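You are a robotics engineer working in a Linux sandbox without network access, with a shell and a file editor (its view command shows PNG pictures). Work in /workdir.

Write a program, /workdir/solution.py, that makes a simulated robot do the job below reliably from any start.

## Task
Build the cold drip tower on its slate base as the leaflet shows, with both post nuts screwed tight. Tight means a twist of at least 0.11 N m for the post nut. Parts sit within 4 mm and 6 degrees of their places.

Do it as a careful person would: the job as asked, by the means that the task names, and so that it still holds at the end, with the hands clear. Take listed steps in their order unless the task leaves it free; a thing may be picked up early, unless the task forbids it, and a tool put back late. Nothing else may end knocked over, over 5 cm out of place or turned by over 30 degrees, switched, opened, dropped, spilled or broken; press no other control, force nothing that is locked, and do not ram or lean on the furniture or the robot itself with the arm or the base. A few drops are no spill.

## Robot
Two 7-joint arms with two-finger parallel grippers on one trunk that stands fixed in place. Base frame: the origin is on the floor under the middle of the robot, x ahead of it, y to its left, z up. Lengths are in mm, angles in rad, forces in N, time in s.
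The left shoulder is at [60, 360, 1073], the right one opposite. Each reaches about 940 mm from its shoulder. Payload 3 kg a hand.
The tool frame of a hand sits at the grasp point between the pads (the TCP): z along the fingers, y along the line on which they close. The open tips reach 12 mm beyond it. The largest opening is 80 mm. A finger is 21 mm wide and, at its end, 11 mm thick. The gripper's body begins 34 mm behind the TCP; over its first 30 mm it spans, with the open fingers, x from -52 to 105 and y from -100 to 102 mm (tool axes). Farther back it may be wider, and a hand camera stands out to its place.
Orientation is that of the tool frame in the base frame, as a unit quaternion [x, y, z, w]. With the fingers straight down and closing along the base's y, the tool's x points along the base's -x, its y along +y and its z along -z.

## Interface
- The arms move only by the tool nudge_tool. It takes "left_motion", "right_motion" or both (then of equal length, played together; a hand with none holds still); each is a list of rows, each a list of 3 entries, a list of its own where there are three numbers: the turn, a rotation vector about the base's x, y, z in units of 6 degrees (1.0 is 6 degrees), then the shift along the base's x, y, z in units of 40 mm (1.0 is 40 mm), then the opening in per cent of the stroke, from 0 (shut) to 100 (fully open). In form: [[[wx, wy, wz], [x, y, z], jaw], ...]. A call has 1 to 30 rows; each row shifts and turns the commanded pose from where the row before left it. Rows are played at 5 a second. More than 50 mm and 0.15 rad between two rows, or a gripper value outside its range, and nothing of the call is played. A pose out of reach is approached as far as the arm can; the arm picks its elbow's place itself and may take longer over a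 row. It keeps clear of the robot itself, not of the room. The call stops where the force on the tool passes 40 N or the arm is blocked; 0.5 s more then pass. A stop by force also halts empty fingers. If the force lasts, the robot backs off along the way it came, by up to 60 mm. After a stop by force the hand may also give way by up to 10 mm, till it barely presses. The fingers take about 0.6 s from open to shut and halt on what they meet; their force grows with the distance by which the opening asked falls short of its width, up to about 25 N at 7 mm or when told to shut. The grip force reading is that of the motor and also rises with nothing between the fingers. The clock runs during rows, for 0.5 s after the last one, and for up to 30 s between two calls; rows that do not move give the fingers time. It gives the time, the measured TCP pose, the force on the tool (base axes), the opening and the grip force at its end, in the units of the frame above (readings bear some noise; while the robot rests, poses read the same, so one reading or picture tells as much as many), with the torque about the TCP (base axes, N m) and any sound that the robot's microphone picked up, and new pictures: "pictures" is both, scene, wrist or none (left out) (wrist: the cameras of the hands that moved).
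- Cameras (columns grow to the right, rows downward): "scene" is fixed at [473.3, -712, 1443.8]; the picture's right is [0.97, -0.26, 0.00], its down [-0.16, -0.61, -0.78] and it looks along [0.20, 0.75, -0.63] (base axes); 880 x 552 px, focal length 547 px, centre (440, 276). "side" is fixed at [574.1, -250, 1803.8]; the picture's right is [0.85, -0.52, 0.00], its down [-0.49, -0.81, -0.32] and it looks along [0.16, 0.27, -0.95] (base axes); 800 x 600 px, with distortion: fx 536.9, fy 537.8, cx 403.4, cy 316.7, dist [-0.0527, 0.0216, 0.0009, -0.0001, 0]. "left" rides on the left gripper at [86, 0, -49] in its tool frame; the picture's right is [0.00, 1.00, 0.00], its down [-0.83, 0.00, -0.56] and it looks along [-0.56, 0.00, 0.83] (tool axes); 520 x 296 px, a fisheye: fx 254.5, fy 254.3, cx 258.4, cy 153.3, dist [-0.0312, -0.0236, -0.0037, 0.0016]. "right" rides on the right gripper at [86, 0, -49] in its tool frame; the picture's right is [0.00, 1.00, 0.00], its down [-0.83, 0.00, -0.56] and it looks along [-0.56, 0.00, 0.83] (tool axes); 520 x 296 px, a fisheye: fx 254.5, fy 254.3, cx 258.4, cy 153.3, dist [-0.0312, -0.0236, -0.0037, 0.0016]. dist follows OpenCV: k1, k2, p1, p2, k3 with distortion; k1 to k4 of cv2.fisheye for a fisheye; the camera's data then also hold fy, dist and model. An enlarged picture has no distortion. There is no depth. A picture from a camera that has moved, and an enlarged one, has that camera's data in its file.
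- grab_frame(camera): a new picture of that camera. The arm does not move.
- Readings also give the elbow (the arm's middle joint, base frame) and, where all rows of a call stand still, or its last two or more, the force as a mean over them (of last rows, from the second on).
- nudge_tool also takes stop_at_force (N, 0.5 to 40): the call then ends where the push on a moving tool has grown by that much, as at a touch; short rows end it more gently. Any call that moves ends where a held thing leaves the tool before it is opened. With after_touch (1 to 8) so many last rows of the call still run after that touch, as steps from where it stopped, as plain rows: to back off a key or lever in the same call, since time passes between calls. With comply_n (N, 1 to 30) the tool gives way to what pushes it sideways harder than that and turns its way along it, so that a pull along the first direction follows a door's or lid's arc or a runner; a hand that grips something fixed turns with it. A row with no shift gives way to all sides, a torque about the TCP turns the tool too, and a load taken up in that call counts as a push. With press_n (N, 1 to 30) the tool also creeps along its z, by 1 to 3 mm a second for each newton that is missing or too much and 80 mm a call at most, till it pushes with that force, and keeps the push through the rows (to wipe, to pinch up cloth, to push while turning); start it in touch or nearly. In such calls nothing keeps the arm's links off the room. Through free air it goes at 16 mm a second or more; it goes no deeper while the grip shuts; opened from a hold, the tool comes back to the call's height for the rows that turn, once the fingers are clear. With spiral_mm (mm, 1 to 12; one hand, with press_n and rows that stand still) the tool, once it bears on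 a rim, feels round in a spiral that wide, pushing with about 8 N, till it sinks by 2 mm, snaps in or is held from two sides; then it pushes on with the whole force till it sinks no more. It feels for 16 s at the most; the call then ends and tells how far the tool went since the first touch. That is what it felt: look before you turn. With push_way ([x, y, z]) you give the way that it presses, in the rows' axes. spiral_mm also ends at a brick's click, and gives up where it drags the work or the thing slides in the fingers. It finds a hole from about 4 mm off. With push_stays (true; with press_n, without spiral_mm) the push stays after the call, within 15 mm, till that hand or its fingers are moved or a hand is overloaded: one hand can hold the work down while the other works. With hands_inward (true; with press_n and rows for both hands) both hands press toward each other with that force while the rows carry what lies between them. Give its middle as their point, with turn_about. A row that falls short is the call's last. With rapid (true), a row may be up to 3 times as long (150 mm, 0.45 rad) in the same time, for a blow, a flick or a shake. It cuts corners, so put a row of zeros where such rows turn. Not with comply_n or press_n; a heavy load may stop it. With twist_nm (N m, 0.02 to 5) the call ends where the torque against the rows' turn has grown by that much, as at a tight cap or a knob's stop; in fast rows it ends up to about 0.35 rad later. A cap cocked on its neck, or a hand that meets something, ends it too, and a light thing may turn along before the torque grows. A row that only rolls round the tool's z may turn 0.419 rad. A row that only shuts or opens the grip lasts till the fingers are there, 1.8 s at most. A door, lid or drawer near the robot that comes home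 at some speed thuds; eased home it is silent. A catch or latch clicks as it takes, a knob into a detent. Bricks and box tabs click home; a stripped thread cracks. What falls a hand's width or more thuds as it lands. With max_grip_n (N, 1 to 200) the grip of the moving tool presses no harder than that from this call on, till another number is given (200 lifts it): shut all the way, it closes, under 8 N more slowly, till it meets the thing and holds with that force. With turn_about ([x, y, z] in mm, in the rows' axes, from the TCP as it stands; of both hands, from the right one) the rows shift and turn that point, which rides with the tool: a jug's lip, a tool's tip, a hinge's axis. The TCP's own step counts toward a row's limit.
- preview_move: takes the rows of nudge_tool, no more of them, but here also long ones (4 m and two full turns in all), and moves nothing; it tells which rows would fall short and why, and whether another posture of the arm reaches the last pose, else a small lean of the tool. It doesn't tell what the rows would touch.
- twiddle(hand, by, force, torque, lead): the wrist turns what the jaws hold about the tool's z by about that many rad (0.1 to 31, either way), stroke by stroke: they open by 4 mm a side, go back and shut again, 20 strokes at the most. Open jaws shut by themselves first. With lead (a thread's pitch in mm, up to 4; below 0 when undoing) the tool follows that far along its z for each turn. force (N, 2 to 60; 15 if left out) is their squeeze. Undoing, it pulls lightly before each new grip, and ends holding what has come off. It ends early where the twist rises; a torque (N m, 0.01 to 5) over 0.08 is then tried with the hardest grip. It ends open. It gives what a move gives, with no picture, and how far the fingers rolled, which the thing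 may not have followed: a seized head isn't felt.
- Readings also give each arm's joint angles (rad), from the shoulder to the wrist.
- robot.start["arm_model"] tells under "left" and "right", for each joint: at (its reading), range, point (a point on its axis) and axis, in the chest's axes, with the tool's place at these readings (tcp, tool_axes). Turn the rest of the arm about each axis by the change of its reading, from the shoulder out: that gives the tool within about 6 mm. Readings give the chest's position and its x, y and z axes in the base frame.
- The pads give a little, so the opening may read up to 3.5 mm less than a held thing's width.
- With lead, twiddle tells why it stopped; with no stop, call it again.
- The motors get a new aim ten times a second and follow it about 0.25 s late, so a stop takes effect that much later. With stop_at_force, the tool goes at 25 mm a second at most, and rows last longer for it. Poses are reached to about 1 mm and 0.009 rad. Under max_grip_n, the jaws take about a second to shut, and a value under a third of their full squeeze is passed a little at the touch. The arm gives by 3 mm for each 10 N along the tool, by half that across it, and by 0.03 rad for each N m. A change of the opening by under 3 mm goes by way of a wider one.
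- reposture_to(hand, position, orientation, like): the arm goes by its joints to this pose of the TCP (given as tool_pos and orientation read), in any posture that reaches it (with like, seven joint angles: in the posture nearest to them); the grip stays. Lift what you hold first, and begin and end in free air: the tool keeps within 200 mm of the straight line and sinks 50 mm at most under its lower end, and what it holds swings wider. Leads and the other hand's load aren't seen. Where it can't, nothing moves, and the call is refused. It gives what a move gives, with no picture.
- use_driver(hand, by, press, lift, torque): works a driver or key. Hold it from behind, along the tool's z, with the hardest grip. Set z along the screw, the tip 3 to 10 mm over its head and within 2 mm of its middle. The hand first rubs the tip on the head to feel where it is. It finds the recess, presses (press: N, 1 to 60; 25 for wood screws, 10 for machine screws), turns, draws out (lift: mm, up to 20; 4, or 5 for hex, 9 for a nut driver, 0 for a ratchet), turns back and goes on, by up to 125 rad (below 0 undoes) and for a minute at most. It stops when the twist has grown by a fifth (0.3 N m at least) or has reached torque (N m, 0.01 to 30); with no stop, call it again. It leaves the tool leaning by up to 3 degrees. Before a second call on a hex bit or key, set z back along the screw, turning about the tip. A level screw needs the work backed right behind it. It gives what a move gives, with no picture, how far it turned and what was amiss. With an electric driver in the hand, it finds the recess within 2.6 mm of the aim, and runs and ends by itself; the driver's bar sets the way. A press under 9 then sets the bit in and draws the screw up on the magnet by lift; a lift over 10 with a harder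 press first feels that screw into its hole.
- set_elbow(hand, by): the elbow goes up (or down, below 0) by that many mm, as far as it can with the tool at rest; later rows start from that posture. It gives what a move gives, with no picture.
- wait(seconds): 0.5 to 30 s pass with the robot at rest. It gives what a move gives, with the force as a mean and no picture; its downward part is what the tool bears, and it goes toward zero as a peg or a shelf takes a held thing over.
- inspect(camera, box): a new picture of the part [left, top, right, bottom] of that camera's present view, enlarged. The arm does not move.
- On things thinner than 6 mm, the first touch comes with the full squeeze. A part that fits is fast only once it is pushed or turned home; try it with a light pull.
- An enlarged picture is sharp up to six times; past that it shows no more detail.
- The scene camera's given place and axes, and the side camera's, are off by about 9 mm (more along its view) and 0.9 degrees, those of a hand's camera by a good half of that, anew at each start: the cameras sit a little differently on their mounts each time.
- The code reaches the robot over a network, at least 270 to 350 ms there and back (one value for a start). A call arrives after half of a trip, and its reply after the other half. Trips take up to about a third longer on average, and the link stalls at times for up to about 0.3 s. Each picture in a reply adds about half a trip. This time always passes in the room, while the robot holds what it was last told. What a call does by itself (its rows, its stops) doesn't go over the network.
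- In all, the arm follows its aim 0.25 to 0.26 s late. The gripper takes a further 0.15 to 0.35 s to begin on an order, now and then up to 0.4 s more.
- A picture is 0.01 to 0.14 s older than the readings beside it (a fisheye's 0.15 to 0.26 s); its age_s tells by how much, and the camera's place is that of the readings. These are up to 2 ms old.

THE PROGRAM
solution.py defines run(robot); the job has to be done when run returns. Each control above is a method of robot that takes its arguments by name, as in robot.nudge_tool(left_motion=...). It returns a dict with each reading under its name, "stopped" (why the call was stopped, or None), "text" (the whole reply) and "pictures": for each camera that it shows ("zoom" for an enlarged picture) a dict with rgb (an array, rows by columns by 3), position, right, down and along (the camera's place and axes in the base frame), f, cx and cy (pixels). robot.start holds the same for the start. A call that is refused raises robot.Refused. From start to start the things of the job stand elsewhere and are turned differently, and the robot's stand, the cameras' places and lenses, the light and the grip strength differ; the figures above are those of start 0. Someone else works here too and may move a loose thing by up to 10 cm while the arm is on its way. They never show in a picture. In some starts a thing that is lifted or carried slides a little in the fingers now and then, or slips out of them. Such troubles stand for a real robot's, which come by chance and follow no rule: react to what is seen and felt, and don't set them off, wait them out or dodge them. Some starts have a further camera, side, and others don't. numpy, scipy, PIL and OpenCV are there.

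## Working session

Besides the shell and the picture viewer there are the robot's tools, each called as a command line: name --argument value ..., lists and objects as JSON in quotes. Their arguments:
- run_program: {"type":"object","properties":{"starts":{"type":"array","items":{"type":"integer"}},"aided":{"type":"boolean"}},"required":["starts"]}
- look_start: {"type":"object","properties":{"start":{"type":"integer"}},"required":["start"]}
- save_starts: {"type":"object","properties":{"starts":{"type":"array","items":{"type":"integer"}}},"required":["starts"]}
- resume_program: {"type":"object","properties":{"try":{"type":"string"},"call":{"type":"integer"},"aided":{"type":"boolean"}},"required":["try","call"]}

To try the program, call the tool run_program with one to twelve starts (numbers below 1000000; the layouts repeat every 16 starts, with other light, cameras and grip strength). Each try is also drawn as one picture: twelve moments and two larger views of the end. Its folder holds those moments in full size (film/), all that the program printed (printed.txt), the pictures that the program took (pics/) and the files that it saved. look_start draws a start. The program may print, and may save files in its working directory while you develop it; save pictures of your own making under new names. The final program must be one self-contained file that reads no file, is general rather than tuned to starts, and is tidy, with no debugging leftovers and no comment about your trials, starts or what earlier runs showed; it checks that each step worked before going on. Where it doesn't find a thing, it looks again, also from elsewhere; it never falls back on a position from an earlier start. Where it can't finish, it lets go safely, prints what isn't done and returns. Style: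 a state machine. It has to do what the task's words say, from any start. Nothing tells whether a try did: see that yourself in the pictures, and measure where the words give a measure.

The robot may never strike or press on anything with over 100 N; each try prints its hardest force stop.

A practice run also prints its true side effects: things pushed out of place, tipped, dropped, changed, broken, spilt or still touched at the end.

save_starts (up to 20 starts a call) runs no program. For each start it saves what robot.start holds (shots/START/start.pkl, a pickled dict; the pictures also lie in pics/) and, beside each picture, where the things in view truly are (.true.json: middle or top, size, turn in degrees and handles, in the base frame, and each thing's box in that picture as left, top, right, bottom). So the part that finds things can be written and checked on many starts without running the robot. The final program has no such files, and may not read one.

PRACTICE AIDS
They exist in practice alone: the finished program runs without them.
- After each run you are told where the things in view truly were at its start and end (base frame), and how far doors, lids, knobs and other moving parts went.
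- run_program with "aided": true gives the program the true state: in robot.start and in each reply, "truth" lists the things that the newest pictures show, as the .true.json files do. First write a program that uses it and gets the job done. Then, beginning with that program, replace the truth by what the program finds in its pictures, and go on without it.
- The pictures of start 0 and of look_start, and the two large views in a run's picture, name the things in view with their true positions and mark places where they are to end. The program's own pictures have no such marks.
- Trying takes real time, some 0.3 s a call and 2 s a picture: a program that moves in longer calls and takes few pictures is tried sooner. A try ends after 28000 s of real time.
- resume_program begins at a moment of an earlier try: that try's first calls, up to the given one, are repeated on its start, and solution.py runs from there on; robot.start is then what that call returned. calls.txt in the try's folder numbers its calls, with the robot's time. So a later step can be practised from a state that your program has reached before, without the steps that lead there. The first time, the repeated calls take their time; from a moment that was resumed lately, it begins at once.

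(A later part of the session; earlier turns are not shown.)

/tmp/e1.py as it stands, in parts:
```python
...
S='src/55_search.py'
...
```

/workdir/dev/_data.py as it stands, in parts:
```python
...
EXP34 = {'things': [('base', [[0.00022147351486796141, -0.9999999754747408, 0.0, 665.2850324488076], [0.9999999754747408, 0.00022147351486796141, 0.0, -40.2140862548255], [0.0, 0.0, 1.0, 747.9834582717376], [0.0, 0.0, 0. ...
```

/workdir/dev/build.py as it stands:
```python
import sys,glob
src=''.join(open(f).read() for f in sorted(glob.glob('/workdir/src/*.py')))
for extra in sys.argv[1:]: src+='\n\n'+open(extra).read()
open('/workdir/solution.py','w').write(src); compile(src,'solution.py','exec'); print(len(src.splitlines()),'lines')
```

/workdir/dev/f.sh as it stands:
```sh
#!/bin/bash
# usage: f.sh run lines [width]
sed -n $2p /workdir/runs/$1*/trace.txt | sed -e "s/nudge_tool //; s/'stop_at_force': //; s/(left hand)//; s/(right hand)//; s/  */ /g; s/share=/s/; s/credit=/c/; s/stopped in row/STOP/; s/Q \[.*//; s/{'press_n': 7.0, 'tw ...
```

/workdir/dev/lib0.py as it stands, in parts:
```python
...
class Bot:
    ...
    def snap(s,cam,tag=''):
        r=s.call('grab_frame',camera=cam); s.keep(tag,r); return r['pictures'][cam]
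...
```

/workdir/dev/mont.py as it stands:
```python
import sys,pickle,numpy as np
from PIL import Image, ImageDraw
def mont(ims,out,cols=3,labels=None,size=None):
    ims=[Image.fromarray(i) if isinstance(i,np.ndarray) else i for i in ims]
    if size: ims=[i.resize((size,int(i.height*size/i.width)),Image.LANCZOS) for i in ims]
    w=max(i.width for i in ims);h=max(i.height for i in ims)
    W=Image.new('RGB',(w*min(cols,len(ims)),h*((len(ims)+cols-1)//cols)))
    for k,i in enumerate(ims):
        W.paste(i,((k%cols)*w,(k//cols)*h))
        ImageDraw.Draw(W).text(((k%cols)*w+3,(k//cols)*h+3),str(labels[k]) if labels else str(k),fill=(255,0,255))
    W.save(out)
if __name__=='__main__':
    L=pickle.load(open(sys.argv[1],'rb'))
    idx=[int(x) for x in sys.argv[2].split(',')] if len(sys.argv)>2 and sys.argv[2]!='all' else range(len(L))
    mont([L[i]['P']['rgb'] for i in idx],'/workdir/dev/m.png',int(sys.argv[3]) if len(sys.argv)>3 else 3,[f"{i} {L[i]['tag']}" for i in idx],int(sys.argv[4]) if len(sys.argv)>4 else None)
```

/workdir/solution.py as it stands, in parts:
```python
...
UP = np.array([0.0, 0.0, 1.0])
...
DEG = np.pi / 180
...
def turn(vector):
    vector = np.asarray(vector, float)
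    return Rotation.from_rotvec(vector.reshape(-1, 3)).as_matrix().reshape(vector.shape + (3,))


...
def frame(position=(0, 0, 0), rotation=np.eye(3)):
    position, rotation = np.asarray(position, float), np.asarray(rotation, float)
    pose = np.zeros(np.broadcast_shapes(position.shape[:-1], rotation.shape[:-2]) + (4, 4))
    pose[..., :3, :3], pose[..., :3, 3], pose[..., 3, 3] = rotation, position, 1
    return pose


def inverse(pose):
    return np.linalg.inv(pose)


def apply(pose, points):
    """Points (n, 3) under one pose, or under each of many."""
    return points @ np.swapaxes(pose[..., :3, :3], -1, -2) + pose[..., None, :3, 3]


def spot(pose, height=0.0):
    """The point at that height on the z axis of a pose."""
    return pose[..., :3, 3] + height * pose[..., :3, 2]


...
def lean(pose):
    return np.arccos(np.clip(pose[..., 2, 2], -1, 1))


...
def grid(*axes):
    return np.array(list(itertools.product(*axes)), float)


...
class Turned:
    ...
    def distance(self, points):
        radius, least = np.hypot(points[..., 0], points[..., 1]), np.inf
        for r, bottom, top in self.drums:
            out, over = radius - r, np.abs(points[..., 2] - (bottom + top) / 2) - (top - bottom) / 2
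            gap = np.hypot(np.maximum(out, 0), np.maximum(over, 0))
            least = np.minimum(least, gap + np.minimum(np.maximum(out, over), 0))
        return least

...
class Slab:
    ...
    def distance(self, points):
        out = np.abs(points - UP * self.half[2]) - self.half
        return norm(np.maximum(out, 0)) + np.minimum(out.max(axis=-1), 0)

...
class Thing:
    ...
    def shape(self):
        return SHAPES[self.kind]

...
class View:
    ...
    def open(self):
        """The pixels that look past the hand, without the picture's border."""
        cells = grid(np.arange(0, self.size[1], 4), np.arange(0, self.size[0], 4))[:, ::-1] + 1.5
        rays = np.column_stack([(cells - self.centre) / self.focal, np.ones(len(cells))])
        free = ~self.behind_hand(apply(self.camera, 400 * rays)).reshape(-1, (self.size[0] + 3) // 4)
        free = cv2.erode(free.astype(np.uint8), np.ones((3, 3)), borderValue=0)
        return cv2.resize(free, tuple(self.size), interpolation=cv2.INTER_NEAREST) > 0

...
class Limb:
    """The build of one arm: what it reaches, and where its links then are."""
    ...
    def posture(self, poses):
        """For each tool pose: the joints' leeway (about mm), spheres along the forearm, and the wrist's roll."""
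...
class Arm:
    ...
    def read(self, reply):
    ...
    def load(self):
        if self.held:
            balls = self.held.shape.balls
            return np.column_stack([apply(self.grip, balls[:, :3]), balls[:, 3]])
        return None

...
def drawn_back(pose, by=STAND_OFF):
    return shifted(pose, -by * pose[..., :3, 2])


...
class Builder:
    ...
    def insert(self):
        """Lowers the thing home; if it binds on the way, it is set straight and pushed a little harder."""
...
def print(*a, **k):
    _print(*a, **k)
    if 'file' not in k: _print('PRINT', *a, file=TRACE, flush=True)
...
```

View /workdir/dev/m.png

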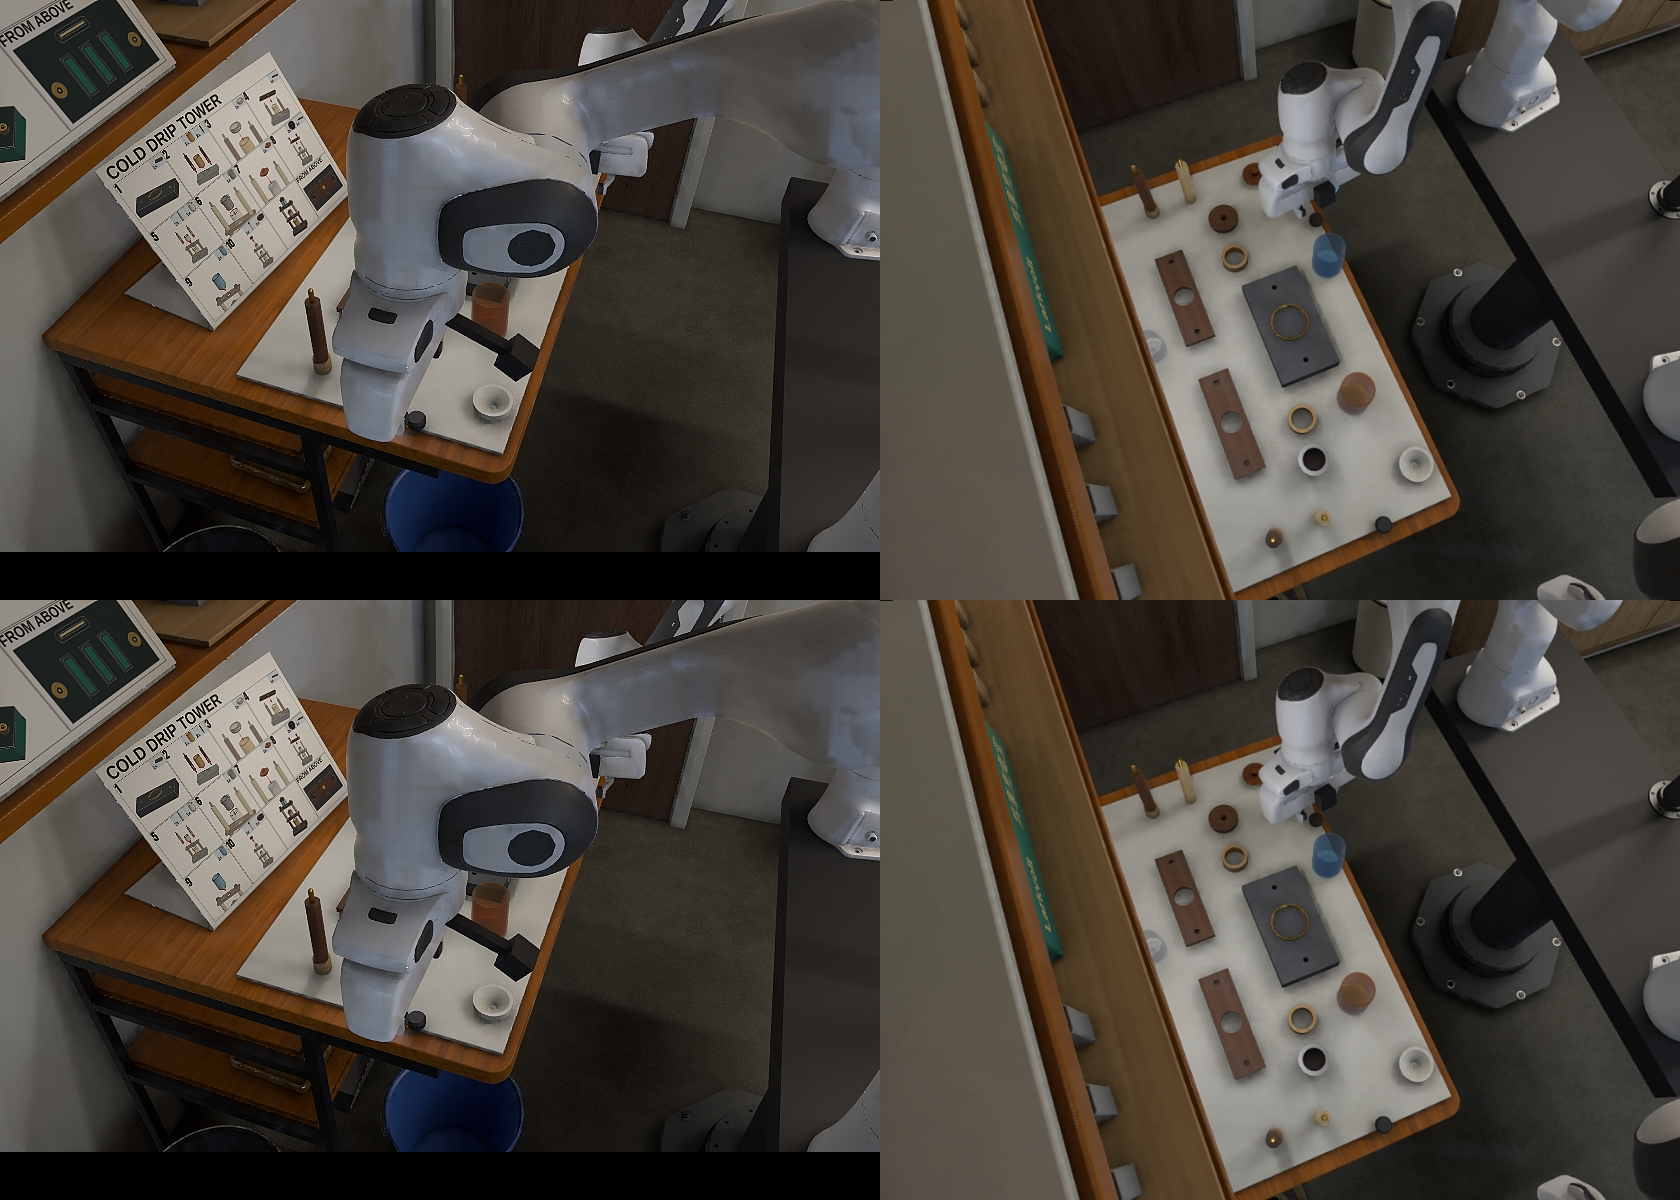

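```bash
cd /workdir; python3 dev/build.py >/dev/null; cat > dev/t_probe.py <<'E'
import pickle,numpy as np,sys
sys.path.insert(0,'/workdir')
from solution import *
exec(open('dev/_data.py').read())
np.set_printoptions(precision=1,suppress=True)
pick=np.array(EXP34['pick'])
for yaw,p in ((0,[535.3,-222.5,772.8]),(4,[534.3,-223.1,771.4]),(-4,[536.5,-228.3,800.7]),(8,[535.6,-223.7,772.1]),(-8,[536.2,-231.5,807.8])):
    T=frame(p,turn(yaw*DEG*UP)@pick[:3,:3])
    print(yaw,'knob top',apply(inverse(T),np.array([[605,-281,850.]])),'knob bottom',apply(inverse(T),np.array([[605,-281,836.]])))
E
python3 dev/t_probe.py; cat dev/t_met.py | head -40
```

```text
0 knob top [[ 57.7 -50.9 -91.2]] knob bottom [[ 60.7 -50.9 -77.5]]
4 knob top [[ 60.5 -46.6 -93.2]] knob bottom [[ 63.4 -46.6 -79.5]]
-4 knob top [[ 54.1 -56.  -61.9]] knob bottom [[ 57.  -56.  -48.2]]
8 knob top [[ 62.6 -40.1 -92.9]] knob bottom [[ 65.5 -40.1 -79.3]]
-8 knob top [[ 48.5 -61.2 -53.5]] knob bottom [[ 51.4 -61.2 -39.8]]
exec(open('/workdir/dev/vis.py').read())
S=pickle.load(open('/workdir/runs/025_start34/snap.pkl','rb')); N=sorted(S); s0=S[N[0]]; s=S[423]
room=Room(); room.things=[Thing(k,p) for k,p in s0['things']]; room.base=room.things[0]
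pick=s['job'][4]; limb=Limb(np.array([60.,-360,1073]))
nut=min(room.things,key=lambda t:norm(t.middle-spot(pick)))
print(room.clearance(limb,np.array([drawn_back(pick,b) for b in (0,20,40,60)]),47,room.without(nut)))
print(s['arms'][1][1][:3,3], pick)
pickle.dump(dict(things=[(k,p.tolist()) for k,p in s0['things']],pick=pick.tolist()),open('/tmp/exp34.pkl','wb'))
sig={}
for l in range(16):
    T=truth(l); sig[l]=[[int(c) for c in t.middle[:2]] for t in T]
print(len(sig[0])); pickle.dump(sig,open('/tmp/sig.pkl','wb'))
```

```bash
cd /workdir; cat dev/vis.py | head -40; cat > dev/t_caps.py <<'E'
import pickle,numpy as np,sys,glob,re
sys.path.insert(0,'/workdir')
from solution import *
np.set_printoptions(precision=0,suppress=True,linewidth=200)
rows=[]
for d in sorted(glob.glob('runs/02[256]_start*')):
    try: S=pickle.load(open(d+'/snap.pkl','rb'))
    except Exception: continue
    L=open(d+'/trace.txt').read().splitlines()
    for n,s in S.items():
        if s['state']!='approach': continue
        i=[k for k,l in enumerate(L) if l.startswith('approach') and f'#{n} ' in l]
        if not i: continue
        j=i[0]+1
        while j<len(L) and not L[j].startswith(('lift','recover','brace')): j+=1
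        ev=[l[6:60] for l in L[i[0]:j] if l.startswith('PRINT')]
        T=[Thing(k,p) for k,p in s['things']]; pick=s['job'][4]; me=T[s['job'][0]]
        pts=grid([0],np.linspace(-53,53,23),[-82])
        best=(99,)
        for b in (0,15,30,45,60):
            P=apply(drawn_back(pick,b),pts)
            for t in T:
                dd=t.distance(P); k=dd.argmin()
                if dd[k]<best[0]: best=(dd[k],t.kind,b,pts[k,1],apply(inverse(pick),spot(t.pose,t.shape.height)[None])[0])
        if best[0]<56 or any('met' in e for e in ev): rows.append((best[0],d[5:],n,me.kind,best[1:],ev))
for r in sorted(rows,key=lambda r:r[0]): print(f'{r[0]:.1f}',*r[1:])
E
python3 dev/t_caps.py | cut -c1-200 | head -90
```

```text
import glob,pickle,sys,time,json
for f in sorted(glob.glob('/workdir/src/*.py')): exec(compile(open(f).read(),f,'exec'))
sys.path.insert(0,'/workdir/dev')
from mont import mont
np.set_printoptions(precision=2,suppress=True,linewidth=170)
def mkview(l,mount=None):
    if 'png' in l:
        s=l['stated']; P=dict(rgb=cv2.imdecode(np.frombuffer(l['png'],np.uint8),1),f=l['f'],cx=l['c'][0],cy=l['c'][1],position=s[:3,3],right=s[:3,0],down=s[:3,1],along=s[:3,2])
        return View(P,l['mount'] if mount is None else mount,l['tool'],l['gap'])
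    h=l['tag'].split('@')[1]; st=l['st']
    tool=frame(st[h+'_tool_pos'],Rotation.from_quat(st[h+'_orientation']).as_matrix())
    return View(l['P'],np.eye(4) if mount is None else mount,tool,st[h+'_finger_gap'])
def draw(view,things,others=(),z=1,gamma=0.8,apart=5):
    im=cv2.resize((255*(view.rgb/255.)**gamma).astype(np.uint8),None,fx=z,fy=z,interpolation=cv2.INTER_CUBIC)
    for t in things:
        for u in outline(view,t,others,apart)[1]:
            u=np.round((u+0.5)*z-0.5).astype(int); im[u[1]:u[1]+(1 if z>1 else 2),u[0]:u[0]+2]=(0,255,0)
    return im
KIND={'dark post':'dark post','pale post':'pale post','tower shelf':'shelf','amber carafe':'carafe','carafe funnel':'funnel','brew glass':'glass','coffee basket':'basket','copper spreader':'spreader','blue water tank':'tank','tank lid':'lid','drip needle':'needle','post nut':'nut'}
Y0={0:10,1:60,2:-40,3:10,4:10,5:-40,6:-90,7:10,8:-140,9:-40,10:-40,11:-90,12:60,13:-40,14:10,15:-40}
def truth(s):
    T={}
    for f in glob.glob(f'/workdir/shots/{s%16}/pics/*.true.json'):
        d=json.load(open(f)); d=d.get('things',d) if isinstance(d,dict) else d
        for t in d: T[(t['name'],tuple(t['centre']))]=t
    return [Thing(KIND[t['name']],frame([*t['centre'][:2],t['foot_top_z'][0]],turn(UP*np.pi/2))) for t in T.values()]
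36.2 026_start47 530 lid ('needle', 0, np.float64(-38.54545454545455), array([-45., -39., -82.])) ['approach: the hand met something over the lid']
36.9 026_start47 519 lid ('needle', 0, np.float64(48.18181818181819), array([ 46.,  46., -81.])) ['approach: the hand met something over the lid']
37.2 026_start47 553 lid ('needle', 0, np.float64(38.54545454545455), array([-46.,  37., -81.])) ['approach: the hand met something over the lid']
37.8 026_start47 506 lid ('needle', 0, np.float64(38.54545454545455), array([-47.,  37., -81.])) ['approach: the hand met something over the lid']
37.8 026_start47 542 lid ('needle', 0, np.float64(-38.54545454545455), array([ 47., -37., -81.])) ['approach: the hand met something over the lid']
41.0 026_start41 130 funnel ('pale post', 0, np.float64(33.727272727272734), array([  52.,   35., -122.])) []
42.2 026_start41 626 needle ('shelf', 45, np.float64(53.0), array([ 122.,  120., -125.])) []
42.8 026_start47 483 lid ('needle', 0, np.float64(-28.909090909090907), array([ 52., -30., -82.])) ['approach: the hand met something over the lid']
43.1 026_start41 614 needle ('shelf', 45, np.float64(53.0), array([ 123.,  120., -124.])) ['approach: the left arm was held up: stopped in row 13 ']
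43.7 026_start47 494 lid ('needle', 0, np.float64(28.909090909090907), array([ 52.,  28., -81.])) ['approach: the hand met something over the lid']
43.8 026_start45 566 lid ('needle', 0, np.float64(33.727272727272734), array([ 53.,  34., -81.])) ['approach: the hand met something over the lid']
44.2 026_start47 565 lid ('needle', 0, np.float64(28.909090909090907), array([ 53.,  27., -81.])) []
44.6 026_start45 555 lid ('needle', 0, np.float64(-28.909090909090907), array([ 53., -31., -82.])) ['approach: the hand met something over the lid']
44.8 022_start23 434 nut ('tank', 0, np.float64(53.0), array([-73.,  55., -73.])) []
45.0 022_start23 422 nut ('needle', 15, np.float64(48.18181818181819), array([ 54.,  49., -97.])) ['approach: the hand met something over the nut']
45.3 026_start49 778 lid ('needle', 0, np.float64(43.363636363636374), array([-54.,  42., -82.])) ['grasp: the hand met something at the lid']
46.9 026_start56 170 funnel ('pale post', 0, np.float64(53.0), array([ -58.,   58., -122.])) ['grasp: the hand met something at the funnel']
47.2 025_start39 406 nut ('tank', 0, np.float64(48.18181818181819), array([-76.,  50., -74.])) []
47.6 022_start22 156 shelf ('tank', 0, np.float64(53.0), array([ 72.,  72., -68.])) []
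48.0 022_start18 544 nut ('needle', 15, np.float64(-53.0), array([ 57., -52., -98.])) []
48.0 025_start34 423 nut ('needle', 15, np.float64(-53.0), array([ 57., -52., -98.])) ['approach: the hand met something over the nut']
48.2 026_start53 738 lid ('needle', 0, np.float64(-38.54545454545455), array([ 57., -40., -82.])) []
48.3 025_start24 534 lid ('needle', 0, np.float64(38.54545454545455), array([ 57.,  39., -82.])) []
48.6 026_start56 157 funnel ('glass', 0, np.float64(-53.0), array([-61., -56., -50.])) ['approach: the hand met something over the funnel']
48.6 026_start49 795 lid ('needle', 0, np.float64(38.54545454545455), array([ 57.,  37., -81.])) []
48.6 025_start24 132 funnel ('glass', 0, np.float64(-53.0), array([-61., -56., -50.])) ['approach: the funnel is not where it was']
50.9 025_start39 99 carafe ('pale post', 0, np.float64(53.0), array([-54.,  54., -76.])) []
51.0 026_start52 182 glass ('shelf', 15, np.float64(-48.18181818181818), array([-137.,  -92., -100.])) []
51.1 026_start52 488 lid ('needle', 0, np.float64(-48.18181818181818), array([-60., -47., -82.])) []
51.3 022_start20 187 glass ('shelf', 15, np.float64(-48.18181818181818), array([-137.,  -91., -100.])) []
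51.6 025_start36 188 glass ('shelf', 15, np.float64(-48.18181818181818), array([-138.,  -91., -100.])) []
52.0 025_start34 258 pale post ('pale post', 0, np.float64(0.0), array([ -0.,  -0., -30.])) []
52.0 022_start19 223 pale post ('pale post', 0, np.float64(0.0), array([  0.,   0., -30.])) []
52.0 022_start23 232 dark post ('dark post', 0, np.float64(0.0), array([  0.,   0., -30.])) []
52.0 026_start51 237 pale post ('pale post', 0, np.float64(0.0), array([  0.,   0., -30.])) []
52.0 026_start53 231 pale post ('pale post', 0, np.float64(0.0), array([  0.,  -0., -30.])) []
52.0 022_start18 144 dark post ('dark post', 0, np.float64(0.0), array([ -0.,   0., -30.])) []
52.0 022_start22 96 dark post ('dark post', 0, np.float64(0.0), array([  0.,   0., -30.])) []
52.0 025_start27 97 dark post ('dark post', 0, np.float64(0.0), array([  0.,  -0., -30.])) []
52.0 025_start27 202 pale post ('pale post', 0, np.float64(0.0), array([  0.,   0., -30.])) []
52.0 025_start28 229 pale post ('pale post', 0, np.float64(0.0), array([  0.,   0., -30.])) []
52.0 025_start30 250 pale post ('pale post', 0, np.float64(0.0), array([  0.,   0., -30.])) []
52.0 025_start32 230 pale post ('pale post', 0, np.float64(0.0), array([  0.,   0., -30.])) []
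52.0 025_start34 119 dark post ('dark post', 0, np.float64(0.0), array([ -0.,   0., -30.])) []
52.0 025_start39 242 pale post ('pale post', 0, np.float64(0.0), array([  0.,   0., -30.])) []
52.0 026_start42 126 dark post ('dark post', 0, np.float64(0.0), array([  0.,   0., -30.])) []
52.0 026_start42 250 pale post ('pale post', 0, np.float64(0.0), array([  0.,   0., -30.])) []
52.0 026_start49 365 dark post ('dark post', 0, np.float64(0.0), array([  0.,  -0., -30.])) []
52.0 026_start52 119 dark post ('dark post', 0, np.float64(0.0), array([  0.,  -0., -30.])) []
52.0 022_start16 107 dark post ('dark post', 0, np.float64(0.0), array([  0.,  -0., -30.])) []
52.0 022_start16 127 dark post ('dark post', 0, np.float64(0.0), array([  0.,   0., -30.])) []
52.0 022_start16 206 pale post ('pale post', 0, np.float64(0.0), array([ -0.,   0., -30.])) []
52.0 022_start16 225 pale post ('pale post', 0, np.float64(0.0), array([ -0.,   0., -30.])) []
52.0 022_start17 93 dark post ('dark post', 0, np.float64(0.0), array([  0.,   0., -30.])) []
52.0 022_start17 113 dark post ('dark post', 0, np.float64(0.0), array([  0.,   0., -30.])) []
52.0 022_start17 192 pale post ('pale post', 0, np.float64(0.0), array([  0.,   0., -30.])) []
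52.0 022_start17 211 pale post ('pale post', 0, np.float64(0.0), array([  0.,  -0., -30.])) []
52.0 022_start18 164 dark post ('dark post', 0, np.float64(0.0), array([ -0.,   0., -30.])) []
52.0 022_start18 249 pale post ('pale post', 0, np.float64(0.0), array([  0.,   0., -30.])) []
52.0 022_start18 268 pale post ('pale post', 0, np.float64(0.0), array([  0.,   0., -30.])) []
52.0 022_start19 101 dark post ('dark post', 0, np.float64(0.0), array([ -0.,   0., -30.])) []
52.0 022_start19 121 dark post ('dark post', 0, np.float64(0.0), array([ -0.,   0., -30.])) []
52.0 022_start19 204 pale post ('pale post', 0, np.float64(0.0), array([  0.,  -0., -30.])) []
52.0 022_start20 106 dark post ('dark post', 0, np.float64(0.0), array([  0.,   0., -30.])) []
52.0 022_start20 126 dark post ('dark post', 0, np.float64(0.0), array([ -0.,   0., -30.])) []
52.0 022_start20 206 pale post ('pale post', 0, np.float64(0.0), array([ -0.,   0., -30.])) []
52.0 022_start20 225 pale post ('pale post', 0, np.float64(0.0), array([  0.,   0., -30.])) []
52.0 022_start21 94 dark post ('dark post', 0, np.float64(0.0), array([ -0.,   0., -30.])) []
52.0 022_start21 120 dark post ('dark post', 0, np.float64(0.0), array([ -0.,   0., -30.])) []
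52.0 022_start21 216 pale post ('pale post', 0, np.float64(0.0), array([  0.,   0., -30.])) []
52.0 022_start21 235 pale post ('pale post', 0, np.float64(0.0), array([  0.,   0., -30.])) []
52.0 022_start22 116 dark post ('dark post', 0, np.float64(0.0), array([  0.,   0., -30.])) []
52.0 022_start22 198 pale post ('pale post', 0, np.float64(0.0), array([  0.,   0., -30.])) []
52.0 022_start22 217 pale post ('pale post', 0, np.float64(0.0), array([  0.,   0., -30.])) []
52.0 022_start23 212 dark post ('dark post', 0, np.float64(0.0), array([  0.,  -0., -30.])) []
52.0 022_start23 314 pale post ('pale post', 0, np.float64(0.0), array([  0.,   0., -30.])) []
52.0 022_start23 333 pale post ('pale post', 0, np.float64(0.0), array([ -0.,   0., -30.])) []
52.0 025_start24 112 dark post ('dark post', 0, np.float64(0.0), array([ -0.,   0., -30.])) []
52.0 025_start24 211 pale post ('pale post', 0, np.float64(0.0), array([  0.,   0., -30.])) []
52.0 025_start24 231 pale post ('pale post', 0, np.float64(0.0), array([ -0.,   0., -30.])) []
52.0 025_start27 117 dark post ('dark post', 0, np.float64(0.0), array([  0.,   0., -30.])) []
52.0 025_start27 221 pale post ('pale post', 0, np.float64(0.0), array([  0.,   0., -30.])) []
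52.0 025_start28 102 dark post ('dark post', 0, np.float64(0.0), array([ -0.,   0., -30.])) []
52.0 025_start28 122 dark post ('dark post', 0, np.float64(0.0), array([  0.,  -0., -30.])) []
52.0 025_start28 210 pale post ('pale post', 0, np.float64(0.0), array([  0.,   0., -30.])) []
52.0 025_start30 121 dark post ('dark post', 0, np.float64(0.0), array([ -0.,   0., -30.])) []
52.0 025_start30 141 dark post ('dark post', 0, np.float64(0.0), array([  0.,   0., -30.])) []
52.0 025_start30 230 pale post ('pale post', 0, np.float64(0.0), array([  0.,   0., -30.])) []
52.0 025_start32 112 dark post ('dark post', 0, np.float64(0.0), array([ -0.,   0., -30.])) []
52.0 025_start32 132 dark post ('dark post', 0, np.float64(0.0), array([  0.,   0., -30.])) []
```

```bash
cd /workdir; cat > dev/t_caps2.py <<'E'
import pickle,numpy as np,sys,glob,re
sys.path.insert(0,'/workdir')
from solution import *
np.set_printoptions(precision=0,suppress=True,linewidth=200)
rows={'l7':[],'l6':[],'fore':[],'floor':[]}
for d in sorted(glob.glob('runs/02[256]_start*')):
    try: S=pickle.load(open(d+'/snap.pkl','rb'))
    except Exception: continue
    L=open(d+'/trace.txt').read().splitlines()
    for n,s in S.items():
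        if s['state'] not in('approach','release'): continue
        i=[k for k,l in enumerate(L) if l.startswith(s['state']) and f'#{n} ' in l]
        if not i: continue
        j=i[0]+1
        while j<len(L) and not L[j].startswith(('lift','recover','brace','choose')): j+=1
        ev=[l[6:50] for l in L[i[0]:j] if l.startswith('PRINT')]
        T=[Thing(k,p) for k,p in s['things']]; ai=s['job'][3]; pick=s['job'][4] if s['state']=='approach' else s['arms'][ai][1]; me=T[s['job'][0]]
        limb=Limb(np.array([60.,360 if ai==0 else -360,1073]))
        P=np.array([drawn_back(pick,b) for b in (0,20,40,60)])
        _,links,_=limb.posture(P)
        sets={'l7':apply(P,grid([0],np.linspace(-50,50,11),[-130])),'l6':links[:,-1:]-18*P[:,None,:3,2],'fore':links[:,:-1]}
        for key,pts in sets.items():
            b=min((t.distance(pts).min(),t.kind,int(t.distance(pts).argmin()%pts.shape[1])) for t in T)
            rows[key].append((b[0],d[5:],n,s['state'],me.kind,b[1:],ev))
        rows['floor'].append(((apply(pick,grid([0],[-53,53],[-83.4]))[:,2]-748).min(),d[5:],n,s['state'],me.kind,round(lean(pick)/DEG-180),ev))
for key,R in rows.items():
    print(key)
    for r in sorted(R,key=lambda r:r[0])[:11]: print(f'  {r[0]:.1f}',*r[1:])
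E
python3 dev/t_caps2.py | cut -c1-170
```

```text
l7
  43.9 026_start41 626 approach needle ('shelf', 10) []
  44.8 026_start41 614 approach needle ('shelf', 10) ['approach: the left arm was held up: stopped ']
  49.0 026_start41 130 approach funnel ('pale post', 8) []
  50.9 025_start39 406 approach nut ('shelf', 0) []
  55.0 026_start56 170 approach funnel ('pale post', 10) ['grasp: the hand met something at the funnel']
  55.1 026_start45 566 approach lid ('shelf', 0) ['approach: the hand met something over the li']
  55.8 022_start23 434 approach nut ('shelf', 0) []
  56.6 026_start47 542 approach lid ('shelf', 10) ['approach: the hand met something over the li']
  56.6 022_start23 422 approach nut ('needle', 10) ['approach: the hand met something over the nu']
  57.1 026_start47 553 approach lid ('shelf', 0) ['approach: the hand met something over the li']
  57.6 026_start47 506 approach lid ('shelf', 0) ['approach: the hand met something over the li']
l6
  92.9 025_start39 406 approach nut ('shelf', 0) []
  94.5 022_start23 434 approach nut ('shelf', 0) []
  101.4 026_start41 614 approach needle ('shelf', 0) ['approach: the left arm was held up: stopped ']
  107.7 025_start39 485 approach tank ('shelf', 0) []
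  108.2 026_start51 550 approach lid ('shelf', 0) []
  111.0 026_start47 519 approach lid ('shelf', 0) ['approach: the hand met something over the li']
  114.4 025_start28 486 approach tank ('shelf', 0) []
  115.4 026_start47 542 approach lid ('shelf', 0) ['approach: the hand met something over the li']
  115.6 026_start47 565 approach lid ('shelf', 0) []
  115.9 026_start47 530 approach lid ('shelf', 0) ['approach: the hand met something over the li']
  116.3 026_start47 483 approach lid ('shelf', 0) ['approach: the hand met something over the li']
fore
  65.0 026_start56 304 approach pale post ('shelf', 6) ['grasp: the hand met something at the pale po']
  69.8 025_start24 167 approach shelf ('dark post', 1) []
  70.3 026_start53 693 approach tank ('shelf', 7) []
  71.1 026_start53 669 approach tank ('shelf', 7) ['approach: the hand met something over the ta']
  72.2 026_start53 551 approach tank ('shelf', 7) []
  73.2 022_start22 868 release nut ('tank', 6) []
  73.4 026_start56 317 approach pale post ('shelf', 6) []
  73.5 026_start53 634 approach tank ('shelf', 7) ['approach: the hand met something over the ta']
  74.2 026_start42 335 approach shelf ('pale post', 7) []
  75.3 026_start47 281 approach shelf ('pale post', 7) []
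  75.4 022_start22 989 release nut ('tank', 6) []
floor
  61.9 026_start53 681 approach tank -65 ['approach: the hand met something over the ta']
  63.0 026_start53 623 approach tank -64 ['approach: the hand met something over the ta']
  63.3 026_start53 645 approach tank -64 ['approach: the hand met something over the ta']
  69.5 026_start53 669 approach tank -60 ['approach: the hand met something over the ta']
  70.9 026_start53 656 approach tank -59 ['grasp: the hand met something at the tank']
  71.4 025_start39 326 approach nut -42 []
  71.9 026_start53 634 approach tank -59 ['approach: the hand met something over the ta']
  76.0 026_start56 91 release shelf -45 []
  76.8 022_start22 1119 release nut -45 []
  77.9 026_start48 320 approach shelf -52 []
  78.1 025_start32 293 approach shelf -52 []
```

```bash
cd /workdir; dev/f.sh 026_start41 519,612 190 | grep -v "^ *search" | head -90
```

```text
PRINT INJECT drop needle
 #520 {} p=[602.9, -258.0, 958.8] F=[-0.2, -0.2, 0.1] M=[-0.01, 0.0, -0.01] gap=31.0 heard: thud
PRINT carry: the right hand has lost what it held
recover needle #521 t=1272.8 cpu=160
 TRUTH []
withdraw needle #522 t=1272.8 cpu=160
 #524 {15} p=[607.7, -266.3, 998.6] F=[0.1, -0.4, -0.2] M=[-0.02, 0.0, 0.04] gap=37.8 
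recheck needle #524 t=1277.3 cpu=160
 v131 needle s0.26 c0.11 d=[-2.2 0.1 -0.1] at=[ 602.9 -280. 748.7] lean=[3.9 0.4]
 examine needle [ 604.7 -281. 799.7] v132 -> [ 606.3 -279.7 799.6] 4 0.26 0.11
seek needle #528 t=1285.3 cpu=161
 examine needle [ 606.1 -279.5 799.4] v136 -> [ 610. -275.9 804.1] 2 0.24 0.1
 #539 {} p=[611.1, -243.2, 950.0] F=[-0.2, -1.1, 0.8] M=[-0.04, 0.01, 0.0] gap=37.8 
 examine needle [ 592.2 -219.7 756.3] v138 -> [ 592.6 -220.9 757. ] 87 0.63 0.46
choose #540 t=1328.3 cpu=185
survey #540 t=1328.3 cpu=185
 #542 reposture_to {'hand': 'right', 'position': [575.0, -520.0, 1090.0], 'like': [np.float64(-0.3013907132977455), 0, 0, 2.05, 0, 1.1, np.float64(-0.3013907132977455)], 'orientation': [0.0,
 examine needle [ 605.6 -279.7 799.3] v152 -> [ 607.5 -280. 795.4] 5 0.16 0.03
 examine needle [ 591.1 -220.3 758. ] v154 -> [ 591. -219.8 756.7] 90 0.7 0.45
choose #577 t=1484.9 cpu=293
survey #577 t=1484.9 cpu=293
 examine needle [ 605.5 -279.9 799.4] v168 -> [ 607.4 -280.1 795.1] 5 0.17 0.03
 examine needle [ 591.6 -220.4 754.9] v170 -> [ 591.9 -220.2 754.1] 86 0.8 0.53
choose #614 t=1637.9 cpu=402
approach needle #614 t=1637.9 cpu=415 left cost=47 step=15 from=[ 591.9 -220.2 754.1] tilt=-6
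 #617 {} p=[560.1, -185.2, 862.7] F=[0.0, 0.1, -0.5] M=[0.0, -0.01, 0.0] gap=37.9 stops so far: 1, the hardest at 40 N | STOP 13 : the force on the tool passed its limit at 40 N (the reading
PRINT approach: the left arm was held up: STOP 13 : the force on the tool passed its limit at 40 N (the readings are from after the stop); the commanded pose is now the measured one
recover needle #617 t=1671.6 cpu=415
 TRUTH [(' needle', [591, -219, 754], -157, 85)]
withdraw needle #618 t=1671.6 cpu=415
 #619 {} p=[560.1, -185.1, 863.1] F=[-0.4, 0.1, 1.1] M=[0.1, -0.13, -0.01] gap=37.9 stops so far: 1, the hardest at 40 N
 #620 {15} p=[557.7, -189.4, 901.9] F=[-0.4, -0.2, -0.2] M=[-0.02, -0.04, 0.01] gap=37.9 stops so far: 1, the hardest at 40 N
recheck needle #620 t=1675.9 cpu=415
 #621 {} p=[547.1, 317.9, 1076.5] F=[-0.5, 0.5, 0.5] M=[0.02, -0.04, 0.0] gap=37.9 stops so far: 1, the hardest at 40 N
 #622 {} p=[573.5, 522.0, 1088.3] F=[-0.4, -0.4, 0.1] M=[0.0, 0.02, -0.02] gap=37.9 stops so far: 1, the hardest at 40 N
 #623 {} p=[564.1, -228.8, 950.4] F=[0.0, -0.3, -0.2] M=[-0.02, 0.01, -0.01] gap=37.8 stops so far: 1, the hardest at 40 N
 #625 {} p=[606.9, -247.3, 950.1] F=[-0.3, 0.8, 0.0] M=[0.02, 0.03, 0.02] gap=37.8 stops so far: 1, the hardest at 40 N
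 v171 needle s0.83 c0.53 d=[0.3 0.1 0.4] at=[ 602.9 -269.8 750.5] lean=[-12.2 55.8]
 examine needle [ 591.9 -220.2 754.1] v172 -> [ 592.1 -220.2 754.3] 86 0.83 0.53
choose needle #626 t=1697.5 cpu=417
approach needle #626 t=1697.5 cpu=432 right cost=51 step=15 from=[ 592.1 -220.2 754.3] tilt=-6
 #627 {} p=[579.6, -221.4, 1014.0] F=[-0.4, -0.1, 0.4] M=[-0.02, -0.05, 0.03] gap=37.8 stops so far: 1, the hardest at 40 N
 #628 {} p=[579.2, -180.6, 827.8] F=[-0.4, -2.6, 1.6] M=[0.29, -0.13, -0.12] gap=37.8 stops so far: 1, the hardest at 40 N
 v173 needle s0.74 c0.39 d=[-0.1 0.9 -1.7] at=[ 602.8 -268.9 748.9] lean=[-12.2 55.7]
 #630 {} p=[579.4, -179.8, 818.4] F=[-0.2, -1.7, 1.1] M=[0.15, -0.05, -0.09] gap=37.8 stops so far: 1, the hardest at 40 N
 #631 {6} p=[580.8, -174.6, 773.4] F=[0.0, 0.3, -0.5] M=[-0.02, -0.01, 0.01] gap=37.8 stops so far: 1, the hardest at 40 N
grasp needle #631 t=1732.0 cpu=433
 v174 needle s0.73 c0.36 d=[-0.8 1.6 4.7] at=[ 602. -267.3 753.5] lean=[-12. 55.9]
 #633 {6} p=[580.4, -171.4, 768.1] F=[-0.1, -1.0, -0.3] M=[0.14, -0.11, -0.06] gap=37.8 stops so far: 1, the hardest at 40 N
 #634 {} p=[580.2, -171.2, 768.0] F=[-0.4, -2.6, 0.5] M=[0.15, -0.04, -0.09] gap=17.0 stops so far: 1, the hardest at 40 N
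lift needle #634 t=1736.4 cpu=433
 #635 {15} p=[580.4, -172.1, 830.0] F=[-1.2, -3.7, -3.5] M=[0.21, 0.09, -0.23] gap=17.0 heard: crash, thud, thud, thud, thud | stops so far: 1, the hardest at 40 N
 v175 needle s0.67 c0.32 d=[-0.4 -0.4 2.1] at=[ 600.9 -268.5 816.6] lean=[-11.1 56.1]
 v175 needle s0.80 c0.38 d=[ 0.2 -0. 3. ] at=[ 601.5 -268.1 817.5] lean=[-11.5 56.1]
carry needle #636 t=1739.8 cpu=434
 #637 {} p=[482.0, -231.9, 1181.3] F=[0.0, -0.4, -1.6] M=[0.0, 0.04, 0.03] gap=17.0 heard: thud, thud, thud, thud | stops so far: 1, the hardest at 40 N
 #638 {} p=[661.1, -34.8, 1241.3] F=[-0.5, 0.0, -0.3] M=[0.0, 0.01, 0.0] gap=17.0 stops so far: 1, the hardest at 40 N | 
 #639 {} p=[661.9, -33.2, 1240.8] F=[0.0, 0.2, -0.7] M=[0.02, -0.01, 0.04] gap=17.0 stops so far: 1, the hardest at 40 N | 
align needle #639 t=1756.9 cpu=435
 v176 needle s0.77 c0.46 d=[ 0.2 -0.2 -1.9] at=[ 667.4 -40.1 1140.8] lean=[ 0.5 -0.7]
 v176 lid s0.00 c0.00 d=[-1. -1. 0.] at=[ 665.2 -40.3 1097.4] lean=[0. 0.]
 #641 {5} p=[660.5, -32.0, 1227.6] F=[0.0, 1.3, -0.3] M=[0.02, 0.02, 0.03] gap=17.0 stops so far: 1, the hardest at 40 N | 
 v177 needle s0.77 c0.49 d=[-0.2 0.2 0. ] at=[ 665.8 -39.2 1127.9] lean=[ 0.6 -0.3]
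 v177 lid s0.00 c0.00 d=[-1. -1. 0.] at=[ 665.2 -40.3 1097.4] lean=[0. 0.]
 #643 {5} p=[660.4, -31.9, 1219.5] F=[0.4, -0.7, -0.5] M=[-0.01, 0.01, 0.02] gap=17.0 stops so far: 1, the hardest at 40 N | 
enter needle #643 t=1763.1 cpu=436 short=90.12 tool=[129.6 -0.1 92.4]
 #644 {3.5} p=[659.7, -32.2, 1208.0] F=[0.6, 1.0, 0.1] M=[0.01, 0.01, -0.01] gap=17.0 stops so far: 1, the hardest at 40 N | 
insert needle #644 t=1765.6 cpu=436 short=78.62 tool=[129.7 0. 92.4]
 #645 {3.5} p=[659.8, -32.3, 1163.3] F=[-0.6, 0.7, 0.0] M=[0.01, 0.02, 0.03] gap=17.0 stops so far: 1, the hardest at 40 N | 
 #646 {3.5} p=[660.2, -32.3, 1124.1] F=[-0.3, 0.3, -0.8] M=[0.02, 0.01, 0.0] gap=17.0 stops so far: 1, the hardest at 40 N | 
release needle #646 t=1778.6 cpu=436 short=-5.28 tool=[129.7 0. 92.4]
 #647 {} p=[660.2, -32.3, 1124.1] F=[0.2, -0.2, -0.4] M=[-0.01, -0.04, -0.01] gap=38.0 heard: thud | stops so far: 1, the hardest at 40 N | 
 #648 {} p=[621.1, 14.1, 1121.3] F=[-0.7, 0.3, -0.1] M=[0.0, 0.0, 0.03] gap=38.0 stops so far: 1, the hardest at 40 N | 
verify needle #648 t=1782.4 cpu=436
 TRUTH []
 v178 needle s0.18 c0.05 d=[ 2.6 2.8 -7. ] at=[ 668.7 -36.7 1022.4] lean=[0.1 0. ]
PRINT verify: the needle is not seen in its place
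recover needle #650 t=1782.4 cpu=436
```

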